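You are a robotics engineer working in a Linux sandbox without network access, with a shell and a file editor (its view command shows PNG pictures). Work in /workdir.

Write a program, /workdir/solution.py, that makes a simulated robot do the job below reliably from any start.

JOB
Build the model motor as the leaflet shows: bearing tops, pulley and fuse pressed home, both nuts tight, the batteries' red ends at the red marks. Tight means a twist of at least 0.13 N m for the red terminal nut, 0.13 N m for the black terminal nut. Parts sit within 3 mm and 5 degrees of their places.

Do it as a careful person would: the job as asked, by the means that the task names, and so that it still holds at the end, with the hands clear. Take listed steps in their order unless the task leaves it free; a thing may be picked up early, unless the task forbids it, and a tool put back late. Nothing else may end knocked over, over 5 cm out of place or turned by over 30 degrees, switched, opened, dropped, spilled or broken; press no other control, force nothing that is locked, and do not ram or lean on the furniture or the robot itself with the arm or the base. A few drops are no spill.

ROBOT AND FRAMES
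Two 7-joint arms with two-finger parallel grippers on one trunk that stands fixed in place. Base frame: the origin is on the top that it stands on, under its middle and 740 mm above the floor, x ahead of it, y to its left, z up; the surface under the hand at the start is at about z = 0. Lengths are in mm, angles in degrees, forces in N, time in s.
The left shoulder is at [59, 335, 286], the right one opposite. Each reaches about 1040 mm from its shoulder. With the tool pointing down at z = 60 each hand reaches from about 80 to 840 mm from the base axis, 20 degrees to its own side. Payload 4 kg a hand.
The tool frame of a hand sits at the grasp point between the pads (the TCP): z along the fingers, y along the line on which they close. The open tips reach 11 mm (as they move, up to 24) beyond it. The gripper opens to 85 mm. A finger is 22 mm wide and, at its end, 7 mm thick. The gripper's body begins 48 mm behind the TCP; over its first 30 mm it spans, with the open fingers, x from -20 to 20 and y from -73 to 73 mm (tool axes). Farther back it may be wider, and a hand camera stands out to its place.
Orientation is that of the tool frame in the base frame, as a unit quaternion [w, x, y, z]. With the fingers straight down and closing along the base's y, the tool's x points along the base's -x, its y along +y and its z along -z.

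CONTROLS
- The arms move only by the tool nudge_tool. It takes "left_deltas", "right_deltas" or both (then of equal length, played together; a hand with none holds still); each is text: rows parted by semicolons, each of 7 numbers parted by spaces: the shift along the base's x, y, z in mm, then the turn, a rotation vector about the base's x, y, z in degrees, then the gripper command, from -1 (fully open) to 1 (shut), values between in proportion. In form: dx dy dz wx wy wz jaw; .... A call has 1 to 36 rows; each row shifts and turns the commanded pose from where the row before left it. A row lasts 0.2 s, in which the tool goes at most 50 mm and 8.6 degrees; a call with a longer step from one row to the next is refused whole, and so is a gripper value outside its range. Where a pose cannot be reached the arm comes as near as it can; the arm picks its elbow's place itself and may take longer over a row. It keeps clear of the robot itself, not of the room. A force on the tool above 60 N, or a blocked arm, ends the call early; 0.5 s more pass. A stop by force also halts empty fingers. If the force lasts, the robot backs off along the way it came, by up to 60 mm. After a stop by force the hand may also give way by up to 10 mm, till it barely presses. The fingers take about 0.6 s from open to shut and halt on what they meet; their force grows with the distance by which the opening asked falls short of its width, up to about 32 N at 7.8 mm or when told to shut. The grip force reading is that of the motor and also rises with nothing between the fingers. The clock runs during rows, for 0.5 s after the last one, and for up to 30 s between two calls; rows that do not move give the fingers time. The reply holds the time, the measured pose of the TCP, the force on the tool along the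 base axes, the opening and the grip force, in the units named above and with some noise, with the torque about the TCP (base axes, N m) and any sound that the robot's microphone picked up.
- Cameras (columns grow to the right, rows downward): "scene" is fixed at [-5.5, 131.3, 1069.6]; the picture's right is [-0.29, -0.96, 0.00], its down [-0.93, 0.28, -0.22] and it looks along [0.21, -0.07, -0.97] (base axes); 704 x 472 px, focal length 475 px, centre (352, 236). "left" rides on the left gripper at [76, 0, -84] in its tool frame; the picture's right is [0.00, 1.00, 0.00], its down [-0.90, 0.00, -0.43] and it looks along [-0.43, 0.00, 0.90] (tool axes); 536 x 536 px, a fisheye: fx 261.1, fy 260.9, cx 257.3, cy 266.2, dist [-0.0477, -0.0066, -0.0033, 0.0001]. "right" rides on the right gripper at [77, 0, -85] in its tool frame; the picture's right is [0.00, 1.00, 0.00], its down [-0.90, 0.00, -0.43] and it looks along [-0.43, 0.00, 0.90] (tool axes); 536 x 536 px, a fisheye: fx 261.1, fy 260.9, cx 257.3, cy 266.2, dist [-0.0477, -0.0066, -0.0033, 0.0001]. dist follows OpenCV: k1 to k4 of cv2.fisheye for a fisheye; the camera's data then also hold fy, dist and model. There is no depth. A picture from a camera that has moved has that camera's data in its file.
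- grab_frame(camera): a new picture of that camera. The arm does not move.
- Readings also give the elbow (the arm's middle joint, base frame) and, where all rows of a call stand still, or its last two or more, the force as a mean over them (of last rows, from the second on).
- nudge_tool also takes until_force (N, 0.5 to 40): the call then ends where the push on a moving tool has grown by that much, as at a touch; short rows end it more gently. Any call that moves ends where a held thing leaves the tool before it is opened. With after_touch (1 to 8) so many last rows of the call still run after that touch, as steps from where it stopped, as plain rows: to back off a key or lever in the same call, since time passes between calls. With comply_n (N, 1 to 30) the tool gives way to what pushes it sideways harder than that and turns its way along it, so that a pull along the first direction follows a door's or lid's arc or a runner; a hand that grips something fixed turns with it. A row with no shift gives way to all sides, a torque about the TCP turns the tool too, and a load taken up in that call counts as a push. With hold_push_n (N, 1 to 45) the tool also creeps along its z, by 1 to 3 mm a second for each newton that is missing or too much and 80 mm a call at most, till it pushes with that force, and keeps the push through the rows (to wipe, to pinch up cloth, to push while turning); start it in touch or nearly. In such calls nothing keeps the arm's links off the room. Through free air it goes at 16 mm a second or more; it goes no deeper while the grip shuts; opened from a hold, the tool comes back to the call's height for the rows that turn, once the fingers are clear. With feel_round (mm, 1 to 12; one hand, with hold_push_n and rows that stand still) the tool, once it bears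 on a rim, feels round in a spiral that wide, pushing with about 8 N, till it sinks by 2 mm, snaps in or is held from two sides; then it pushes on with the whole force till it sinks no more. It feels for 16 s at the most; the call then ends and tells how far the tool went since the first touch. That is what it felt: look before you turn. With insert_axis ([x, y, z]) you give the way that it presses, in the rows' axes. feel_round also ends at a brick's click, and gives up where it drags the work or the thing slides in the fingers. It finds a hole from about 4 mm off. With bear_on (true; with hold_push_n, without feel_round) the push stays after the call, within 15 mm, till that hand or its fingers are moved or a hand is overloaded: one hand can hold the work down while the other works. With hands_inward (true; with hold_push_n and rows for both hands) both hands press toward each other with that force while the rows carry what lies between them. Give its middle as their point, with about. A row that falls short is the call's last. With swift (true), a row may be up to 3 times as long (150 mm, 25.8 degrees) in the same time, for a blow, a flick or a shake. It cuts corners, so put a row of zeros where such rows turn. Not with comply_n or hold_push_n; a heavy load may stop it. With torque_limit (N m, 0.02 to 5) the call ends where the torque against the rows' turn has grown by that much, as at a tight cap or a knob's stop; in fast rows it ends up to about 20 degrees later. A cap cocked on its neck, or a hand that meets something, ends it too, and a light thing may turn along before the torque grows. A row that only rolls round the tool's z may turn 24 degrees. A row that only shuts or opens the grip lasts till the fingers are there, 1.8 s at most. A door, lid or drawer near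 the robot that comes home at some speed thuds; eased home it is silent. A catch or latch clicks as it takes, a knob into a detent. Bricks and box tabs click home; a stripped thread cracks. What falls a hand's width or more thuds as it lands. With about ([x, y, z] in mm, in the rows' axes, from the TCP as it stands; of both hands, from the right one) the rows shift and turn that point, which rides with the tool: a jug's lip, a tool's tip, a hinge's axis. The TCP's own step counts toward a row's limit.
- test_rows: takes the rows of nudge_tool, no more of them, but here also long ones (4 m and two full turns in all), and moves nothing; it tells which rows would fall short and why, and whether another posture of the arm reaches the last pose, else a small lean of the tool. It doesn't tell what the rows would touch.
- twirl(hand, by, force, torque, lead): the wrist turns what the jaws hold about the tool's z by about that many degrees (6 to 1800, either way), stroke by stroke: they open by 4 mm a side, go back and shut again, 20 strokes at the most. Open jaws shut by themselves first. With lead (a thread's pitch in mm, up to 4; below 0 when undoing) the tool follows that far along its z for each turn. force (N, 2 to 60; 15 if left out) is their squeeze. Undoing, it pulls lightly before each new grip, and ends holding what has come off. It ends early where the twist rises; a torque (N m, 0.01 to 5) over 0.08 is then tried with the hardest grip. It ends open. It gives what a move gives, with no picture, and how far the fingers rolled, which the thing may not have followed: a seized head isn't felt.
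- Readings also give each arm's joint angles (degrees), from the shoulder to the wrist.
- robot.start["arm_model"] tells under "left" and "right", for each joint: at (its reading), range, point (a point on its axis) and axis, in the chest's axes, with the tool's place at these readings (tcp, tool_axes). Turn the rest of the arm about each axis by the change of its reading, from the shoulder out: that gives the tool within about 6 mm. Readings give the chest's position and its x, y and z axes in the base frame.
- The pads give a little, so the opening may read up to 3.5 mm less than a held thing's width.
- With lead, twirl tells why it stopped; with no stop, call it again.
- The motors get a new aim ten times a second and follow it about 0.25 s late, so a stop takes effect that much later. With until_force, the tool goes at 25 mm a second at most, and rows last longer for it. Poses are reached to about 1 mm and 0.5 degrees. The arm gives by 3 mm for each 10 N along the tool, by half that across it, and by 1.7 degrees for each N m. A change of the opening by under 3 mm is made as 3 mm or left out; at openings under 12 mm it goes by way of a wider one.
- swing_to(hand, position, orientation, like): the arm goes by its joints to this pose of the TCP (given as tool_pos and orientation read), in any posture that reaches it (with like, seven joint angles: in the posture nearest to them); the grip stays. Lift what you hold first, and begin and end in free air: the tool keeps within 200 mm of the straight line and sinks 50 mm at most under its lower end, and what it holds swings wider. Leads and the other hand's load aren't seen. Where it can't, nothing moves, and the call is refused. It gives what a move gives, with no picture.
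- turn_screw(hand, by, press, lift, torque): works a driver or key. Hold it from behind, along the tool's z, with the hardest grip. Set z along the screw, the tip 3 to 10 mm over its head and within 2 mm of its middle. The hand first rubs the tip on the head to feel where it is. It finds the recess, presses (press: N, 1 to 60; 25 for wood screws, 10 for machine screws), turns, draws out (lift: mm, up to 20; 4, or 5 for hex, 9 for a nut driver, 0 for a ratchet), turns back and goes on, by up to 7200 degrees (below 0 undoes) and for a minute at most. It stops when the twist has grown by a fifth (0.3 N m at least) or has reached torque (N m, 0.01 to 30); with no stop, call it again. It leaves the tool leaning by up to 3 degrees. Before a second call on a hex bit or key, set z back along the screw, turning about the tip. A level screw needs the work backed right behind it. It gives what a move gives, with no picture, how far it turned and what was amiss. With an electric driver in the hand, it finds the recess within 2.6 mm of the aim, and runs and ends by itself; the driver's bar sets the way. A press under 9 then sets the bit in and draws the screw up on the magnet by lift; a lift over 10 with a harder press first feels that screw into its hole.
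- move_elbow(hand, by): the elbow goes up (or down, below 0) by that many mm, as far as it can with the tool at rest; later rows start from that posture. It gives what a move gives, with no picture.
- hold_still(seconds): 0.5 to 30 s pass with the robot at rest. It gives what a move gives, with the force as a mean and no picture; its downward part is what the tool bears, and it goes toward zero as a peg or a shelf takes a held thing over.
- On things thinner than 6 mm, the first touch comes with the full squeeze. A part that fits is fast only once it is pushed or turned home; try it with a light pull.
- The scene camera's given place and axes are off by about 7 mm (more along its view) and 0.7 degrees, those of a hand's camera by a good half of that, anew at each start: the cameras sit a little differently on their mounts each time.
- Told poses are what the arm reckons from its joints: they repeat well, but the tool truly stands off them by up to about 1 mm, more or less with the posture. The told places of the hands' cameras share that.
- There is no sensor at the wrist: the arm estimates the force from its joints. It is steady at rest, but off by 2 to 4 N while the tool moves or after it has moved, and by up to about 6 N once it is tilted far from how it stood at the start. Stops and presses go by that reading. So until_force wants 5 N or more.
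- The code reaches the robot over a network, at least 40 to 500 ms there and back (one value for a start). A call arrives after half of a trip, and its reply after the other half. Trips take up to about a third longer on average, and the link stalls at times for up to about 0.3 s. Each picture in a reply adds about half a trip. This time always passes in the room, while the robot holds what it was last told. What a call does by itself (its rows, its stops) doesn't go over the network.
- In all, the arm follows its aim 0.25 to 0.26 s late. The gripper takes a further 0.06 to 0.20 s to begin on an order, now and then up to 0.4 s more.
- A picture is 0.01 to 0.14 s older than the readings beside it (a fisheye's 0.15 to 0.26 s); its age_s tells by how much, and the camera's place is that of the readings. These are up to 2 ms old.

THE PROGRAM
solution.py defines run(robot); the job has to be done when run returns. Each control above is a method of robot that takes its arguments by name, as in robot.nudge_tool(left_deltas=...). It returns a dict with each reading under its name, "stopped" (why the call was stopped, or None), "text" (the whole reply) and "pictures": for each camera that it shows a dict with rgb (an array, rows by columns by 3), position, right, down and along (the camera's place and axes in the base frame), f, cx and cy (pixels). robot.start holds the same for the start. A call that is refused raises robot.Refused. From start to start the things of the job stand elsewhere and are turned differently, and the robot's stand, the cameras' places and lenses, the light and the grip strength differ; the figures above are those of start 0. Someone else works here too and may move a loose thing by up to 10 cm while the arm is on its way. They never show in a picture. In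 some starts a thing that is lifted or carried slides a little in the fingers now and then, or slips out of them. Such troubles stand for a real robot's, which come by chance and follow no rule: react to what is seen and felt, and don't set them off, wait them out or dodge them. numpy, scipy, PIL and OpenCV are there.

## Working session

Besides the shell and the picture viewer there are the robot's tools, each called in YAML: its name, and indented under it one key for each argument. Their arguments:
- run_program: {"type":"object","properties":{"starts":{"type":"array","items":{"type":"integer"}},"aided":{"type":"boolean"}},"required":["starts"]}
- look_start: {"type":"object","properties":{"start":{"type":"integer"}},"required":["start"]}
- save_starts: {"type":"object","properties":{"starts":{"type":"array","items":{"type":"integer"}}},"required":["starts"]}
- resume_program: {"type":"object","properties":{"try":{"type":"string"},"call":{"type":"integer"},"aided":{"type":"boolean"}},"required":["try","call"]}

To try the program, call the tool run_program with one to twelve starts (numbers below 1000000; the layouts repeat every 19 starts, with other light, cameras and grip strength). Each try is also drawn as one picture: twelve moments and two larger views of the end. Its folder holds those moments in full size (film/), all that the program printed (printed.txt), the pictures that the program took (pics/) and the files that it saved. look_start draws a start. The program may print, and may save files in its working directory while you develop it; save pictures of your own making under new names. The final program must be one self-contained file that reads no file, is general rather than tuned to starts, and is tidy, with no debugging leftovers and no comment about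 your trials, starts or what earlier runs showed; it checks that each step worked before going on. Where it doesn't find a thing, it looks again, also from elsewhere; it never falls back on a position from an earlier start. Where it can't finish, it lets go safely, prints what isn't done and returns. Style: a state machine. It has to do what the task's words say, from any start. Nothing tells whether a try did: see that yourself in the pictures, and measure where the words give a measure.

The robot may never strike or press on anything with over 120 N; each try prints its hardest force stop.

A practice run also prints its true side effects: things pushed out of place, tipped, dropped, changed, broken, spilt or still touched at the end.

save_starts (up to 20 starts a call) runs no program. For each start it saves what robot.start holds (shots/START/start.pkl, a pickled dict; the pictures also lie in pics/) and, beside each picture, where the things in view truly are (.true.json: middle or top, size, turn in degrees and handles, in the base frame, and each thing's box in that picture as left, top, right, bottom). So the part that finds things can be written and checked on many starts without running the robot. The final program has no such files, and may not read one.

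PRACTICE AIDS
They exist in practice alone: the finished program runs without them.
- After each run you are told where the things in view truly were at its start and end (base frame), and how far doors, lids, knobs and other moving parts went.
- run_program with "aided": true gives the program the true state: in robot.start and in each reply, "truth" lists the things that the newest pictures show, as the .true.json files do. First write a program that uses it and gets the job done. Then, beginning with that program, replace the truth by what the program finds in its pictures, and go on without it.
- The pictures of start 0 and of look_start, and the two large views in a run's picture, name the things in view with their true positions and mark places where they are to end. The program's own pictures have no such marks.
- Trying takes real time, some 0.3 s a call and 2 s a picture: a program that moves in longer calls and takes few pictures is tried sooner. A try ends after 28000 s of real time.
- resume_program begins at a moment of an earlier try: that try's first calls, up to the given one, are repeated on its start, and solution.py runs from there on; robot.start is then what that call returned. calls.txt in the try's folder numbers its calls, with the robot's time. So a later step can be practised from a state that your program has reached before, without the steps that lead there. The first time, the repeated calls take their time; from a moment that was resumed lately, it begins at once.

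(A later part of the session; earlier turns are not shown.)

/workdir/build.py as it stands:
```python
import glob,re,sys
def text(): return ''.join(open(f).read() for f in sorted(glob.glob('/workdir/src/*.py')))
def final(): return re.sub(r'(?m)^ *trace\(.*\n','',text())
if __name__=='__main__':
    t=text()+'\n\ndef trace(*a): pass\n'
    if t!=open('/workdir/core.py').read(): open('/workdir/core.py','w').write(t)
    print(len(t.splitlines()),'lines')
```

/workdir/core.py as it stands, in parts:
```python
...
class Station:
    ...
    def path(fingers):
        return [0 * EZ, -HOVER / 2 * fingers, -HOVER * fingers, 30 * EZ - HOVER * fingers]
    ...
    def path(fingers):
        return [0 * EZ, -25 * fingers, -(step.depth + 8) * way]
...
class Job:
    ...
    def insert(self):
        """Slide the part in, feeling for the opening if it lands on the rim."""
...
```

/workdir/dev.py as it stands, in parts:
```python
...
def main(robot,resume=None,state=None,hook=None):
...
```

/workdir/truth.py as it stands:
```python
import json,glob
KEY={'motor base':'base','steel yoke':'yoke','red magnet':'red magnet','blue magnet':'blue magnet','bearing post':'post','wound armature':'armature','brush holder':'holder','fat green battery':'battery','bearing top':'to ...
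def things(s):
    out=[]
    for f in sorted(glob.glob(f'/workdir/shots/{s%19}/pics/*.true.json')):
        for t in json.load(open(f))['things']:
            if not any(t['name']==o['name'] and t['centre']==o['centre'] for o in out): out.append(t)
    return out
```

```bash
cd /workdir && cat src/k_job.py
```

```text
# ---------------------------------------------------------------------------
# The job: a state machine whose states are methods that return the next state
# ---------------------------------------------------------------------------

SURVEYS = [
    [(340, 130), (130, 150), (320, 360), (340, -130), (130, -150), (320, -360), (330, -590), (150, -530)],
    [(430, 270), (230, 260), (160, 480), (400, 0), (430, -270), (220, -270), (230, -470), (430, -500)],
    [(520, 350), (330, 520), (60, 200), (150, 0), (60, -200), (520, -350), (250, -740), (500, -680)],
]
ATTEMPTS = 10


class Job:
    def __init__(self, robot):
        self.sounds = []
        self.arms = [Arm(robot, name, self.sounds) for name in ("left", "right")]
        self.room = Room(self.arms)
        self.bench = Bench(self.room)
        self.fast, self.failures, self.hints = set(), Counter(), []
        self.step = self.part = self.plan = self.stage = self.held = None
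        self.sights, self.regrasps, self.last_seen = [], Counter(), None

    def run(self, state):
        while state is not None:
            trace('state', self, state)
            try:
                state = state()
            except Trouble as trouble:
                name = self.step.name if self.step else "looking"
                print(f"{name}: {trouble}")
                trace('TROUBLE', trouble)
                self.failures[name] += 1
                state = self.recover if self.failures[name] < ATTEMPTS else self.finish

    def is_done(self, step):
        return step.name in self.bench.built and (step.finish is None or step.name in self.fast)

    # Finding the kit

    def survey(self):
        """Map the table, find the base, and calibrate both hand cameras on it."""
        bench = self.bench
        bench.views = []
        for places in SURVEYS:
            bench.sweep(places)
            self.room.measure(bench.views)
            if bench.find_base(bench.views):
                break
        else:
            raise Trouble("the base is not to be seen")
        for arm in sorted(self.arms, key=self.room.is_parked):
            bench.calibrate(arm)
        bench.sweep([p for p in SURVEYS[0] if all(np.hypot(*(v.eye[:2] - p)) > 110 for v in bench.views)])
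        self.room.measure(bench.views)
        bench.seek()
        bench.map_ground()
        return self.take_stock

    def take_stock(self):
        """Make sure of every loose part, looking near the hints and then all over for missing ones."""
        bench = self.bench
        places = [hint[:2] + by for hint in self.hints for by in ((0, 0), (-50, 50), (40, -60))]
        places += [place for survey in SURVEYS[1:] + SURVEYS[:1] for place in survey]
        bench.decoys = [decoy for decoy in bench.decoys if decoy.misses > 1]
        for _ in range(50):
            trace('stock', [(p.kind.name, round(p.score, 2), np.round(p.middle)) for p in bench.loose if p.score < SURE], [k.name for k in bench.missing()])
            doubtful = [part for part in bench.loose if part.score < SURE]
            if doubtful:
                bench.examine(doubtful[0])
            elif bench.missing() and places:
                bench.sweep(places[:3], 220)
                places = places[3:]
            else:
                break
            bench.seek(on_base=self.step is not None)
        self.hints, bench.views = [], []
        return self.choose

    # Taking a part

    def choose(self):
        """Take the next step of the leaflet, and the loose part that suits it best."""
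        if "pop" in self.sounds:
            self.fast -= {step.name for step in STEPS if step.finish != "tighten"}
        self.sounds.clear()
        self.step = next((step for step in STEPS if not self.is_done(step)), None)
        if self.step is None:
            return self.inspect
        if self.step.name in self.bench.built:
            return getattr(self, self.step.finish)
        parts = [part for part in self.bench.loose if part.kind is self.step.kind]
        if not parts:
            self.failures[self.step.name] += 2
            raise Trouble("the part has not been found")
        seat = seat_station(self.bench, self.step)
        plans = [(plan_carry(part.kind, pick_station(self.bench, part), seat, self.arms), part) for part in parts]
        self.plan, self.part = min(plans, key=lambda p: (p[0].cost if p[0] else 99) + 3 * p[1].misses
                                   - 200 * self.bench.on_base(p[1].middle))
        return self.sight

    def sight(self):
        """Look at the part from straight above, if possible with the hand that is to take it."""
        bench, part, plan, view = self.bench, self.part, self.plan, None
        if plan is not None:
            yaw = heading((plan.pick.frame @ plan.grasp)[:3, 1]) - 90
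            rotations = [downward(yaw + a, lean) for a in (0, 30, -30) for lean in (12, 0)]
            view = bench.look_at(part.middle, 165, [plan.arm], rotations)
        self.sights = bench.look_twice(part.middle) if view is None else [view]
        self.refind()
        return self.prepare

    def refind(self):
        bench, part = self.bench, self.part
        floor, others = PLATE + 2 if bench.on_base(part.middle) else FLOOR, bench.blockers(part)
        found = identify(part.kind, self.sights, part.middle, floor, others, part.frame)
        trace('refind', found and (round(found.score, 2), np.round(found.middle, 1), np.round(gap(part.kind.nearest(found.frame, part.frame), part.frame), 1), round(part.kind.foot(found.frame), 1)))
        if found is None or found.score < 0.4:
            bench.loose.remove(part)
            self.hints = [part.middle]
            raise Trouble("the part is not where it was")
        part.frame = part.kind.nearest(steady(part.kind, self.sights, found.frame, others), part.frame)
        trace('part', part)

    def prepare(self):
        """Plan the carry: straight to the seat, or first to a spot where the part can be taken better."""
        bench, part, step = self.bench, self.part, self.step
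        source = pick_station(bench, part, bench.clutter(self.sights[0], part.middle))
        seat = seat_station(bench, step)
        self.plan, self.stage = plan_carry(part.kind, source, seat, self.arms), None
        cost = self.plan.cost - 1.5 * self.regrasps[step.name] if self.plan else np.inf
        trace('direct', cost)
        if cost > 3.2:
            self.stage = plan_stage(bench, part, source, seat, cost)
        if self.stage is not None:
            self.plan = plan_carry(part.kind, source, self.stage, self.arms)
        if self.plan is None:
            raise Trouble("there is no way to take the part")
        trace('plan', self.plan.arm.name, round(self.plan.cost, 2), round(self.plan.width, 1), round(self.plan.pick.opening), [round(slope(-(s.frame @ self.plan.grasp)[:3, 2])) for s in (self.plan.pick, self.plan.place)], np.round(self.plan.grasp[:3, 3], 1), self.stage and 'STAGE')
        return self.approach

    def approach(self):
        """Hover over the part and measure it from there; plan again if it lies otherwise."""
        part, plan, arm = self.part, self.plan, self.plan.arm
        self.room.rise(arm)
        arm.open_to(FULL_OPENING if plan.pick.opening > 60 else 60)
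        self.room.travel(arm, backed(plan.pick.frame @ plan.grasp, HOVER), plan.pick.joints)
        self.sights.append(arm.look())
        self.refind()
        distance, angle = gap(part.kind.nearest(part.frame, plan.pick.frame), plan.pick.frame)
        return self.prepare if (distance > 3.5 or angle > 8) and len(self.sights) < 4 else self.pick

    def pick(self):
        """Lower the fingers round the part and close them on it."""
        part, plan, arm = self.part, self.plan, self.plan.arm
        frame = part.kind.nearest(part.frame, plan.pick.frame)
        tool = frame @ plan.grasp
        arm.open_to(plan.pick.opening)
        arm.slide(backed(tool, 30))
        if arm.probe(tool, 3.0):
            trace('touched', np.round(apply(inverse(tool), arm.tool[:3, 3]), 1), overlap(arm.tool, plan.width, part.cloud))
            if overlap(arm.tool, plan.width, part.cloud) < 3.2:
                part.bumps = np.vstack([part.bumps, apply(arm.tool, finger_ends(plan.pick.opening))])
                arm.slide(backed(arm.tool, HOVER), 8)
                raise Trouble("a finger met something on its way down")
            arm.nudge([np.r_[1.1 * EZ, 0, 0, 0]])
        arm.open_to(0)
        trace('closed', arm.width, plan.width, np.round(apply(inverse(tool), arm.tool[:3, 3]), 1))
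        if not plan.width - 4 < arm.width < plan.width + 2:
            self.miss()
        self.held = inverse(arm.tool) @ frame
        self.held[1, 3] = inverse(plan.grasp)[1, 3]
        self.bench.loose.remove(part)
        self.hints = [part.middle]
        arm.load = apply(self.held, corners(part.kind.shape.low, part.kind.shape.high))
        trace('inhand', self)
        arm.slide(shifted(arm.tool, 25 * EZ), 6)
        return self.carry if self.stage is None else self.set_down

    def miss(self):
        """Let go after a grasp that failed; what is missed twice with empty fingers is no part."""
        part, arm = self.part, self.plan.arm
        part.misses += 1 if arm.width < 3 else 0.1
        arm.open_to(self.plan.pick.opening)
        arm.slide(backed(arm.tool, HOVER), 8)
        if part.misses >= 2:
            self.bench.loose.remove(part)
            self.bench.decoys.append(part)
        raise Trouble("the fingers did not close on the part")

    # Carrying it

    def holds(self):
        return self.held is not None and self.plan.arm.width > 2.5

    def check_hold(self, view):
        """The part's pose in the hand as a view shows it."""
        arm, kind = self.plan.arm, self.part.kind
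        self.hints = [self.hints[0], (self.hints[0] + arm.tool[:3, 3]) / 2, arm.tool[:3, 3]]
        if not self.holds():
            raise Trouble("the part has slipped out of the fingers")
        found = fit(kind.shape, arm.tool @ self.held, [view], (1.5, 0.3, 0.1, 0.3, 0.3, 0.3), (6, 4, 2.5, 1.5),
                    basis=arm.tool[:3, :3])
        held = inverse(arm.tool) @ found.frame
        trace('hold', round(found.support, 2), np.round(apply(held, kind.shape.middle) - apply(self.held, kind.shape.middle), 2), np.round(rotvec(held[:3, :3] @ self.held[:3, :3].T), 1))
        trace('inhand', self)
        return held if found.support > 0.5 else self.held

    def observe(self):
        """From one picture of both the held part and the base: the tool's pose at the seat,
        or None if the base has been moved."""
        bench, arm, step = self.bench, self.plan.arm, self.step
        view = arm.look()
        held = self.check_hold(view)
        if not bench.track_base([view], [(step.kind.shape, arm.tool @ held, 1.0)]):
            return None
        goal = bench.goal(step)
        if step.kind.round_axis is not None:
            goal = step.kind.spun(goal, (arm.tool @ held)[:3, 1])
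        return goal @ inverse(held)

    def stand_at(self, station):
        """Where the hand, holding the part as it does, best stands at a station; None if nowhere."""
        arm, grasp = self.plan.arm, inverse(self.held)
        bearing = Bearing(grasp[:3, :3], self.plan.width, grasp[None, :3, 3], np.zeros(1))
        found = station.stands(bearing, [arm], np.inf).get(arm)
        return found and found[1][0]

    def carry(self):
        """Take the part over its seat and line it up."""
        arm, step, plan = self.plan.arm, self.step, self.plan
        hover = shifted(plan.place.frame @ plan.grasp, -self.bench.way(step) * (step.depth + 7))
        self.room.travel(arm, self.room.raised(arm, hover), plan.place.joints)
        seated = self.observe()
        if seated is None:
            self.bench.regain_base()
            raise Trouble("the base has been moved")
        arm.slide(shifted(seated, -self.bench.way(step) * (step.depth + 7)), 12)
        return self.insert

    def set_down(self):
        """Stand the held part on a free spot, to take it again from there."""
        bench, part, arm = self.bench, self.part, self.plan.arm
        stations = (table_station(bench, part, lying(part.kind, rest, spot))
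                    for rest in [part.frame[:3, :3]] + part.kind.stands for spot in bench.free_spots(part, 6))
        stand = self.plan.place if self.stage else next(filter(None, map(self.stand_at, stations)), None)
        if stand is None:
            raise Trouble("there is no free spot to set the part down")
        self.stage = None
        self.regrasps[self.step.name] += 1
        tool = stand.frame @ inverse(self.held)
        self.room.travel(arm, self.room.raised(arm, tool), stand.joints)
        self.check_hold(arm.look())
        arm.slide(shifted(tool, 22 * EZ))
        arm.probe(shifted(tool, -4 * EZ))
        part.frame = arm.tool @ self.held
        trace('set', part.kind.foot(part.frame))
        if part.kind.foot(part.frame) > TRAY + 4:
            bench.fixtures = np.vstack([bench.fixtures, part.cloud - EZ * np.ptp(part.cloud[:, 2])])
            raise Trouble("the spot is not free")
        bench.loose.append(Part(part.kind, part.frame))
        self.let_go(stand.opening)
        return self.choose

    def let_go(self, opening):
        arm = self.plan.arm
        arm.open_to(opening)
        arm.load, self.held, self.hints = NOTHING, None, []
        arm.slide(backed(arm.tool, 30), 6)

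    # Putting it in place

    def insert(self):
        """Slide the part in, feeling for the opening if it lands on the rim."""
        arm, step, way = self.plan.arm, self.step, self.bench.way(self.step)
        seated = self.observe()
        if seated is None:
            raise Trouble("the base is not to be seen")
        arm.slide(shifted(seated, -way * (step.depth + 3)), 2)
        trace('lined', np.round(arm.tool[:3, 3] - seated[:3, 3] + way * (step.depth + 3), 2))
        trace('aim', self, seated)
        self.sounds.clear()
        method = {"pinch": self.thread_on, "tighten": self.start_nut}.get(step.finish, self.lower_in)
        if not method(arm, seated, way):
            arm.slide(shifted(seated, -way * (step.depth + 10)), 3)
            raise Trouble("the part would not go in")
        if "snap" in self.sounds:
            self.fast.add(step.name)
        self.last_seen = arm.tool @ self.held
        self.bench.built[step.name] = step.seat
        self.let_go(max(self.plan.place.opening, arm.width))
        return self.verify

    def lower_in(self, arm, seated, way):
        step = self.step
        arm.probe(shifted(seated, way * (2 - 2 * step.drop)), 1.5)
        for attempt, spiral in enumerate((2.5, 4, 5.5, None)):
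            short = (seated[:3, 3] - arm.tool[:3, 3]) @ way
            trace('short', round(short, 1), 'of', step.depth, np.round(arm.tool[:3, 3] - seated[:3, 3] + way * short, 2))
            if "snap" in self.sounds or short < 2.6 + step.drop and (attempt or step.finish is None):
                return short > -4
            if spiral is not None and self.holds():
                arm.nudge([np.zeros(6)] * 3, hold_push_n=PRESS if step.finish else 8, feel_round=spiral,
                          insert_axis=way.tolist())
        return False

    def thread_on(self, arm, seated, way):
        """Slide the pulley over the shaft's end with a push too light to move the base."""
        step, aim = self.step, seated
        across = np.array([np.cross(way, EZ), EZ])
        for offset in ((0, 0), (0, 0), (0, 1), (0, -1), (1, 0), (-1, 0), (0, 2), (0, -2), (1.5, 1.5), (-1.5, 1.5),
                       (1.5, -1.5), (-1.5, -1.5)):
            line = shifted(aim, offset @ across)
            arm.slide(shifted(line, -way * (step.depth + 3)), 2)
            arm.probe(shifted(line, -way * step.drop))
            miss = arm.tool[:3, 3] - line[:3, 3]
            trace('short', round(-miss @ way, 1), 'of', step.depth, offset, np.round(across @ miss, 2))
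            if -miss @ way < 5.5:
                return True
            if -miss @ way < step.depth - 2.5:
                aim = shifted(line, miss - way * (miss @ way))
        return False

    def start_nut(self, arm, seated, way):
        """Stand the nut on its stud and give it its first turn."""
        arm.probe(seated)
        short = (seated[:3, 3] - arm.tool[:3, 3]) @ way
        trace('short', round(short, 1), 'of', self.step.depth, np.round(arm.tool[:3, 3] - seated[:3, 3] + way * short, 2))
        if abs(short - self.step.depth) > 3.5:
            return False
        arm.twirl(360)
        return True

    def verify(self):
        """Look at the step's part from two sides to see that it is in its seat."""
        bench, step = self.bench, self.step
        part = bench.placed(step)
        top = np.array([*part.middle[:2], part.cloud[:, 2].max()])
        views = bench.look_twice(top, 160, others=bench.blockers(step)[1:] if top[2] < 50 else None)
        if not bench.track_base(views):
            bench.regain_base()
            raise Trouble("the base has been moved")
        if not bench.check(step, views, self.last_seen, self.is_done(step)):
            self.fast.discard(step.name)
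            self.hints = [part.middle]
            raise Trouble("the part is not in its seat")
        return self.choose

    # Making it fast

    def bring_hand(self, stances, width):
        """Bring the handiest hand over the best of some tool poses, given in the base's frame."""
        bench, options = self.bench, []
        tools = [bench.base.frame @ stance for stance in stances]
        obstacles = bench.obstacles(tools[0][:3, 3], 230, self.step)
        clear = [min(hand_clearance(shifted(tool, z * EZ), width, obstacles) for z in (0, 15)) for tool in tools]
        for arm in self.arms:
            options += [(cost + self.room.is_parked(arm) / 2 - min(room, 6) / 3, arm, stance, joints)
                        for stance, room, joints, cost in zip(stances, clear, *self.room.postures(arm, tools))
                        if room > 0.5 and np.isfinite(cost)]
        if not options:
            raise Trouble("no hand can get at the part")
        _, arm, stance, joints = min(options, key=lambda option: option[0])
        self.room.rise(arm)
        arm.open_to(max(width, 60))
        self.room.travel(arm, self.room.raised(arm, bench.base.frame @ stance), joints)
        if not bench.track_base([arm.look()]):
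            bench.regain_base()
            raise Trouble("the base has been moved")
        arm.open_to(width)
        self.last_seen = bench.goal(self.step)
        return arm, bench.base.frame @ stance

    def press(self):
        """Press the part home with the tips of the shut fingers."""
        step = self.step
        place = [*self.bench.built[step.name][:2, 3], step.seat[2, 3] + step.kind.shape.high[2] + fingertip(0)]
        arm, tool = self.bring_hand([pose(place, downward(yaw)) for yaw in range(0, 360, 30)], 0)
        arm.slide(shifted(tool, 10 * EZ), 12)
        pressed = arm.probe(shifted(tool, -14 * EZ), force=PRESS)
        trace('pressed', pressed, arm.tool[2, 3] - tool[2, 3])
        arm.slide(shifted(tool, 25 * EZ), 8)
        if not pressed:
            raise Trouble("the fingertips met nothing")
        self.fast.add(step.name)
        return self.verify

    def pinch(self):
        """Squeeze the pulley home against the end of the commutator, so that the posts bear no load."""
        x, y, _ = apply(self.bench.built["armature"], (46.2 + HUB_SPAN / 2, 0, 0))
        stances = [pose((x, y + side * (PAD_HALF_WIDTH + 5.3), AXIS_Z - 7 + fingertip(HUB_SPAN)), downward(yaw))
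                   for side in BOTH for yaw in (90, 270)]
        arm, tool = self.bring_hand(stances, HUB_SPAN + 14)
        outward = unit(np.cross(self.bench.way(self.step), EZ))
        outward *= np.sign(outward @ (tool[:3, 3] - self.last_seen[:3, 3]))
        for aside in (0, 0.8, 1.6):
            arm.slide(shifted(tool, 28 * EZ + aside * outward), 12)
            arm.probe(shifted(tool, aside * outward), 2.0)
            trace('pinch', aside, arm.tool[2, 3] - tool[2, 3], (arm.tool[:3, 3] - tool[:3, 3]) @ outward)
            if arm.tool[2, 3] < tool[2, 3] + 3:
                arm.open_to(HUB_SPAN - 9)
                break
        span = arm.width
        trace('span', span)
        arm.open_to(HUB_SPAN + 14)
        arm.slide(shifted(arm.tool, 35 * EZ), 8)
        if "snap" not in self.sounds and abs(span - HUB_SPAN) > 0.8:
            self.failures[self.step.name] += 1
        else:
            self.fast.add(self.step.name)
        if self.failures[self.step.name] >= ATTEMPTS:
            raise Trouble("the pulley would not go home")
        return self.verify

    def tighten(self):
        """Run the nut down till it resists, and again to prove that it turns no further."""
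        step = self.step
        place = [*step.seat[:2, 3], step.seat[2, 3] + 4.5 + fingertip(18)]
        arm, tool = self.bring_hand([pose(place, downward(yaw)) for yaw in range(0, 360, 30)], 28)
        arm.slide(shifted(tool, 22 * EZ), 12)
        arm.probe(tool, 2.0)
        for _ in range(6 if arm.tool[2, 3] < tool[2, 3] + 4 else 0):
            rolled, resisted = arm.twirl(1800)
            if resisted and rolled < 20:
                self.fast.add(step.name)
                break
        arm.slide(shifted(arm.tool, 30 * EZ), 8)
        if step.name not in self.fast:
            self.failures[step.name] += 2
        if self.failures[step.name] >= ATTEMPTS:
            raise Trouble("the nut would not come tight")
        return self.verify

    # Troubles and the end

    def recover(self):
        """Lift the hands clear; go on with a part that is still held, else take stock again."""
        if self.held is not None and not self.holds():
            self.plan.arm.load, self.held = NOTHING, None
        for arm in self.arms:
            self.room.rise(arm)
        if not all(arm.calibrated for arm in self.arms):
            return self.survey
        if self.held is None:
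            return self.take_stock
        self.stage = None
        return self.set_down

    def inspect(self):
        """Look the whole motor over; any step that is found amiss is taken up again."""
        bench, views = self.bench, []
        for _ in range(4):
            views += filter(None, [bench.look_at(bench.base.middle, 200, rotations=ALL_ROUND, unlike=views)])
        if not views or not bench.track_base(views):
            bench.regain_base()
            raise Trouble("the base has been moved")
        amiss = [step for step in STEPS if not bench.check(step, views, bench.placed(step).frame, True)]
        if amiss:
            self.fast -= {step.name for step in amiss}
            self.hints = [bench.base.middle]
            raise Trouble("not in their seats: " + ", ".join(step.name for step in amiss))
        return self.finish

    def finish(self):
        """Let go of anything still held, take the hands away, and say what is not done."""
        with suppress(Trouble):
            if self.holds():
                self.stage = None
                self.set_down()
        for arm in self.arms:
            with suppress(Trouble):
                if len(arm.load):
                    arm.probe(shifted(arm.tool, -EZ * (arm.lowest(arm.tool) + 3)), 8)
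                    self.let_go(min(self.plan.width + 10, FULL_OPENING))
            with suppress(Trouble):
                self.room.park(arm)
        undone = [step.name for step in STEPS if not self.is_done(step)]
        print("Not done: " + ", ".join(undone) if undone else "The motor is built.")


def run(robot):
    job = Job(robot)
    job.run(job.survey)
```

```bash
cd /workdir && python build.py && cat > solution.py <<'EOF'
import sys; sys.path.insert(0,'/workdir'); import dev
def run(robot): dev.main(robot)
EOF
cat sub.py py; cat off.py | head -80; cat tmp/calls.py; df -h /workdir; du -sh runs; python -m pyflakes core.py 2>&1 | head
```

```text
2410 lines
def sub(f,*pairs):
    f='/workdir/src/'+f+'.py' if '.' not in f else f
    s=open(f).read()
    for a,b in zip(pairs[::2],pairs[1::2]):
        assert s.count(a)==1,(f,a,s.count(a)); s=s.replace(a,b)
    open(f,'w').write(s)
#!/bin/bash
cd /workdir && python build.py >/dev/null && PYTHONPATH=$PYTHONPATH:/workdir OMP_NUM_THREADS=1 OPENBLAS_NUM_THREADS=1 python "$@"
"""offline helpers"""
import sys,glob,pickle,time,os; sys.path.insert(0,'/workdir')
from core import *
import core
from dev import records
from truth import things,KEY
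RUNS=[os.path.basename(d) for d in sorted(glob.glob('/workdir/runs/009_*')+glob.glob('/workdir/runs/010_*'))]
KINDS={'yoke':YOKE,'red magnet':RED_MAGNET,'blue magnet':BLUE_MAGNET,'post':POST,'armature':ARMATURE,'holder':HOLDER,'battery':BATTERY,'top':TOP,'pulley':PULLEY,'red nut':RED_NUT,'black nut':BLACK_NUT}
def recs(run):
    f=open(f'/workdir/runs/{run}/rec.pkl','rb'); out=[]
    while True:
        try: out.append(pickle.load(f))
        except (EOFError,pickle.UnpicklingError): return out
def views(run,with_start=False):
    R=recs(run); st=R[0][2]; lens={n:Lens() for n in ('left','right','scene')}; out=[]; last=st
    mount={n:inverse(tool_pose(st,n))@camera_pose(st['pictures'][n]) for n in ('left','right')}
    for i,(name,k,r) in enumerate(R):
        if not isinstance(r,dict): continue
        if 'left_gripper_width' in r: last=r
        if name=='start' and not with_start: continue
        for cam,p in (r.get('pictures') or {}).items():
            if cam=='scene': v=View(p,lens[cam])
            else: v=View(p,lens[cam],[(hand_shape(round(last[cam+'_gripper_width'])),camera_pose(p)@inverse(mount[cam]),1.0)])
            v.name=cam; v.call=i; out.append(v)
    return out
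def true_frame(t):
    if t['name']=='motor base': return pose((*t['centre'][:2],0),turn(EZ,t['yaw']))
    k=KINDS[KEY[t['name']]]; R=turn(EZ,t['yaw'])
    return pose(np.array(t['centre'])-R@k.shape.middle,R)
def save(n,im): cv2.imwrite(n,np.ascontiguousarray(np.clip(im,0,255).astype(np.uint8)[:,:,::-1]))
def crop(v,items,centre,w=60,n=240):
    """zoomed picture round a point with outlines of (shape,frame) items"""
    c=v.project(np.array(centre,float)); half=w/2*v.focal[0]/np.linalg.norm(np.array(centre)-v.eye); s=n/2/half
    M=np.array([[s,0,n/2-s*c[0]],[0,s,n/2-s*c[1]]]); im=cv2.warpAffine(v.image,M,(n,n),flags=cv2.INTER_CUBIC).clip(0,255).astype(np.uint8)
    for j,(shape,frame) in enumerate(items):
        p=Contour(shape,frame,v).point
        if len(p):
            for q in (v.project(apply(frame,p))-c)*s+n/2: cv2.circle(im,(int(q[0]*16),int(q[1]*16)),10,[(255,0,255),(0,255,255),(255,255,0)][j%3],-1,cv2.LINE_AA,4)
    return im
def sheet(ims,cols):
    ims=list(ims); ims+=[np.zeros_like(ims[0])]*(-len(ims)%cols)
    return np.vstack([np.hstack(ims[i:i+cols]) for i in range(0,len(ims),cols)])
def label(im,t):
    im=np.ascontiguousarray(im); cv2.putText(im,t,(3,12),0,0.4,(0,0,0),3); cv2.putText(im,t,(3,12),0,0.4,(255,255,0),1); return im
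def cviews(run):
    HE=pickle.load(open('/workdir/tmp/he.pkl','rb')); V=[v for v in views(run,True) if v.name!='scene']
    for v in V: v.lens.correction=HE[run,v.name]
    return V,HE[run,'left','base']
R10=[r for r in RUNS if r.startswith('010')]
from off import *
R=recs(sys.argv[1]); a,b=int(sys.argv[2]),int(sys.argv[3])
skip=('text','pictures','truth','chest position','chest axes','time_s','stopped')
for r in R:
    if len(r)>3 and a<=r[3]<=b:
        k=r[1]; hands=[h for h in ('left','right') if h+'_deltas' in k or k.get('hand')==h]
        arg={x:(v if not x.endswith('deltas') else f"{v.count(';')+1}x[{v.split(';')[0]}]") for x,v in k.items() if x not in('like','orientation','position','insert_axis')}
        q=r[2]; print(r[3],q.get('time_s'),r[0],arg)
        for h in hands: print('     ',q[h+'_tool_pos'],'F',q[h+'_wrist_force'],q.get(h+'_mean force',''),'T',q[h+'_ft_torque'],'w',q[h+'_gripper_width'],q[h+'_grasp_force'])
        ex={x:v for x,v in q.items() if x not in skip and not x.startswith(('left_','right_','left joints','right joints','stopped in'))}
        if ex or q['stopped']: print('     ',q['stopped'],ex)
        if len(sys.argv)>4:
            for t in q.get('truth',[]):
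                if any(n in t['name'] for n in sys.argv[4:]): print('        ',t['name'],t['centre'],t['yaw'],t['tilt'],t['foot_top_z'])
Filesystem      Size  Used Avail Use% Mounted on
/dev/vda        252G  2.5G   79G   4% /
1.1G	runs
python3.13: No module named pyflakes
```

run_program:
  starts: [20,19]
  aided: true

```text
start 20: the program ran to its end; ended at 1096 s after 526 calls; force stops 0; side effects: none; picture: runs/019_start20/film.png
truly, at the start (base frame, mm): motor base middle [270.0, 41.0, 34.0], turned 167.0 degrees; steel yoke middle [434.0, 219.0, 28.0], turned -90.0 degrees; red magnet middle [305.0, 206.0, 20.0], turned -69.0 degrees; blue magnet middle [389.0, 372.0, 20.0], turned -5.0 degrees; bearing post middle [478.0, 273.0, 31.0], turned 84.0 degrees; bearing post middle [392.0, -223.0, 31.0], turned -109.0 degrees; wound armature middle [443.0, -232.0, 29.0], turned -97.0 degrees; brush holder middle [283.0, -160.0, 29.0], turned -90.0 degrees; brush holder middle [290.0, -329.0, 29.0], turned -18.0 degrees; fat green battery middle [83.0, 217.0, 13.0], turned 107.0 degrees; fat green battery middle [148.0, 254.0, 13.0], turned -8.0 degrees; bearing top middle [339.0, 263.0, 11.0], turned 150.0 degrees; bearing top middle [394.0, -169.0, 11.0], turned -85.0 degrees; orange pulley middle [389.0, -318.0, 12.0], turned 75.0 degrees; red terminal nut middle [310.0, -275.0, 12.0], turned -90.0 degrees; black terminal nut middle [239.0, -246.0, 12.0], turned 160.0 degrees
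truly, at the end (base frame, mm): motor base middle [270.0, 44.0, 34.0], turned 167.0 degrees; steel yoke middle [288.0, 14.0, 37.0], turned -13.0 degrees; red magnet middle [281.0, -13.0, 58.0], turned -13.0 degrees; blue magnet middle [293.0, 41.0, 58.0], turned -13.0 degrees; bearing post middle [204.0, 32.0, 41.0], turned 167.0 degrees; bearing post middle [325.0, 5.0, 41.0], turned 167.0 degrees; wound armature middle [258.0, 20.0, 58.0], turned 170.0 degrees; brush holder middle [283.0, -160.0, 29.0], turned -90.0 degrees; brush holder middle [290.0, -329.0, 29.0], turned -18.0 degrees; fat green battery middle [83.0, 217.0, 13.0], turned 107.0 degrees; fat green battery middle [148.0, 254.0, 13.0], turned -8.0 degrees; bearing top middle [325.0, 5.0, 68.0], turned -12.0 degrees; bearing top middle [204.0, 32.0, 68.0], turned -13.0 degrees; orange pulley middle [389.0, -318.0, 12.0], turned 75.0 degrees; red terminal nut middle [310.0, -275.0, 12.0], turned -90.0 degrees; black terminal nut middle [239.0, -246.0, 12.0], turned 160.0 degrees
front post: the part would not go in
front post: the left arm fell 4 mm short: None
front post: the spot is not free
front post: the spot is not free
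front post: the left arm fell 13 mm short: stopped in row 4 (left hand): the held thing left the tool; the commanded pose is now the measured one
front bearing top: the fingers did not close on the part
EXCEPTION

start 19: the program ran to its end; ended at 944 s after 485 calls; force stops 0; side effects: none; picture: runs/019_start19/film.png
truly, at the start (base frame, mm): motor base middle [277.0, 32.0, 34.0], turned -24.0 degrees; steel yoke middle [440.0, 236.0, 28.0], turned 170.0 degrees; red magnet middle [365.0, 331.0, 20.0], turned -158.0 degrees; blue magnet middle [319.0, 303.0, 20.0], turned -94.0 degrees; bearing post middle [404.0, 378.0, 31.0], turned 50.0 degrees; bearing post middle [384.0, -174.0, 31.0], turned 109.0 degrees; wound armature middle [443.0, -232.0, 29.0], turned -98.0 degrees; brush holder middle [283.0, -160.0, 29.0], turned -90.0 degrees; brush holder middle [388.0, -380.0, 9.0], turned -9.0 degrees; fat green battery middle [127.0, 194.0, 13.0], turned -99.0 degrees; fat green battery middle [264.0, 236.0, 18.0], turned -92.0 degrees; bearing top middle [359.0, 275.0, 11.0], turned 49.0 degrees; bearing top middle [372.0, -219.0, 11.0], turned -152.0 degrees; orange pulley middle [375.0, -285.0, 12.0], turned -90.0 degrees; red terminal nut middle [313.0, -364.0, 9.0], turned 10.0 degrees; black terminal nut middle [186.0, -280.0, 9.0], turned -27.0 degrees
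truly, at the end (base frame, mm): motor base middle [282.0, 29.0, 34.0], turned -22.0 degrees; steel yoke middle [269.0, 63.0, 37.0], turned 157.0 degrees; red magnet middle [280.0, 88.0, 58.0], turned -23.0 degrees; blue magnet middle [258.0, 37.0, 58.0], turned 158.0 degrees; bearing post middle [349.0, 30.0, 41.0], turned 157.0 degrees; bearing post middle [234.0, 77.0, 41.0], turned 158.0 degrees; wound armature middle [298.0, 50.0, 58.0], turned -20.0 degrees; brush holder middle [283.0, -160.0, 29.0], turned -90.0 degrees; brush holder middle [388.0, -380.0, 9.0], turned -9.0 degrees; fat green battery middle [127.0, 194.0, 13.0], turned -99.0 degrees; fat green battery middle [264.0, 236.0, 18.0], turned -92.0 degrees; bearing top middle [349.0, 30.0, 68.0], turned 156.0 degrees; bearing top middle [234.0, 77.0, 68.0], turned -23.0 degrees; orange pulley middle [375.0, -285.0, 12.0], turned -90.0 degrees; red terminal nut middle [313.0, -364.0, 9.0], turned 10.0 degrees; black terminal nut middle [186.0, -280.0, 9.0], turned -27.0 degrees
yoke: the part would not go in
blue magnet: the right arm fell 4 mm short: None
EXCEPTION
```

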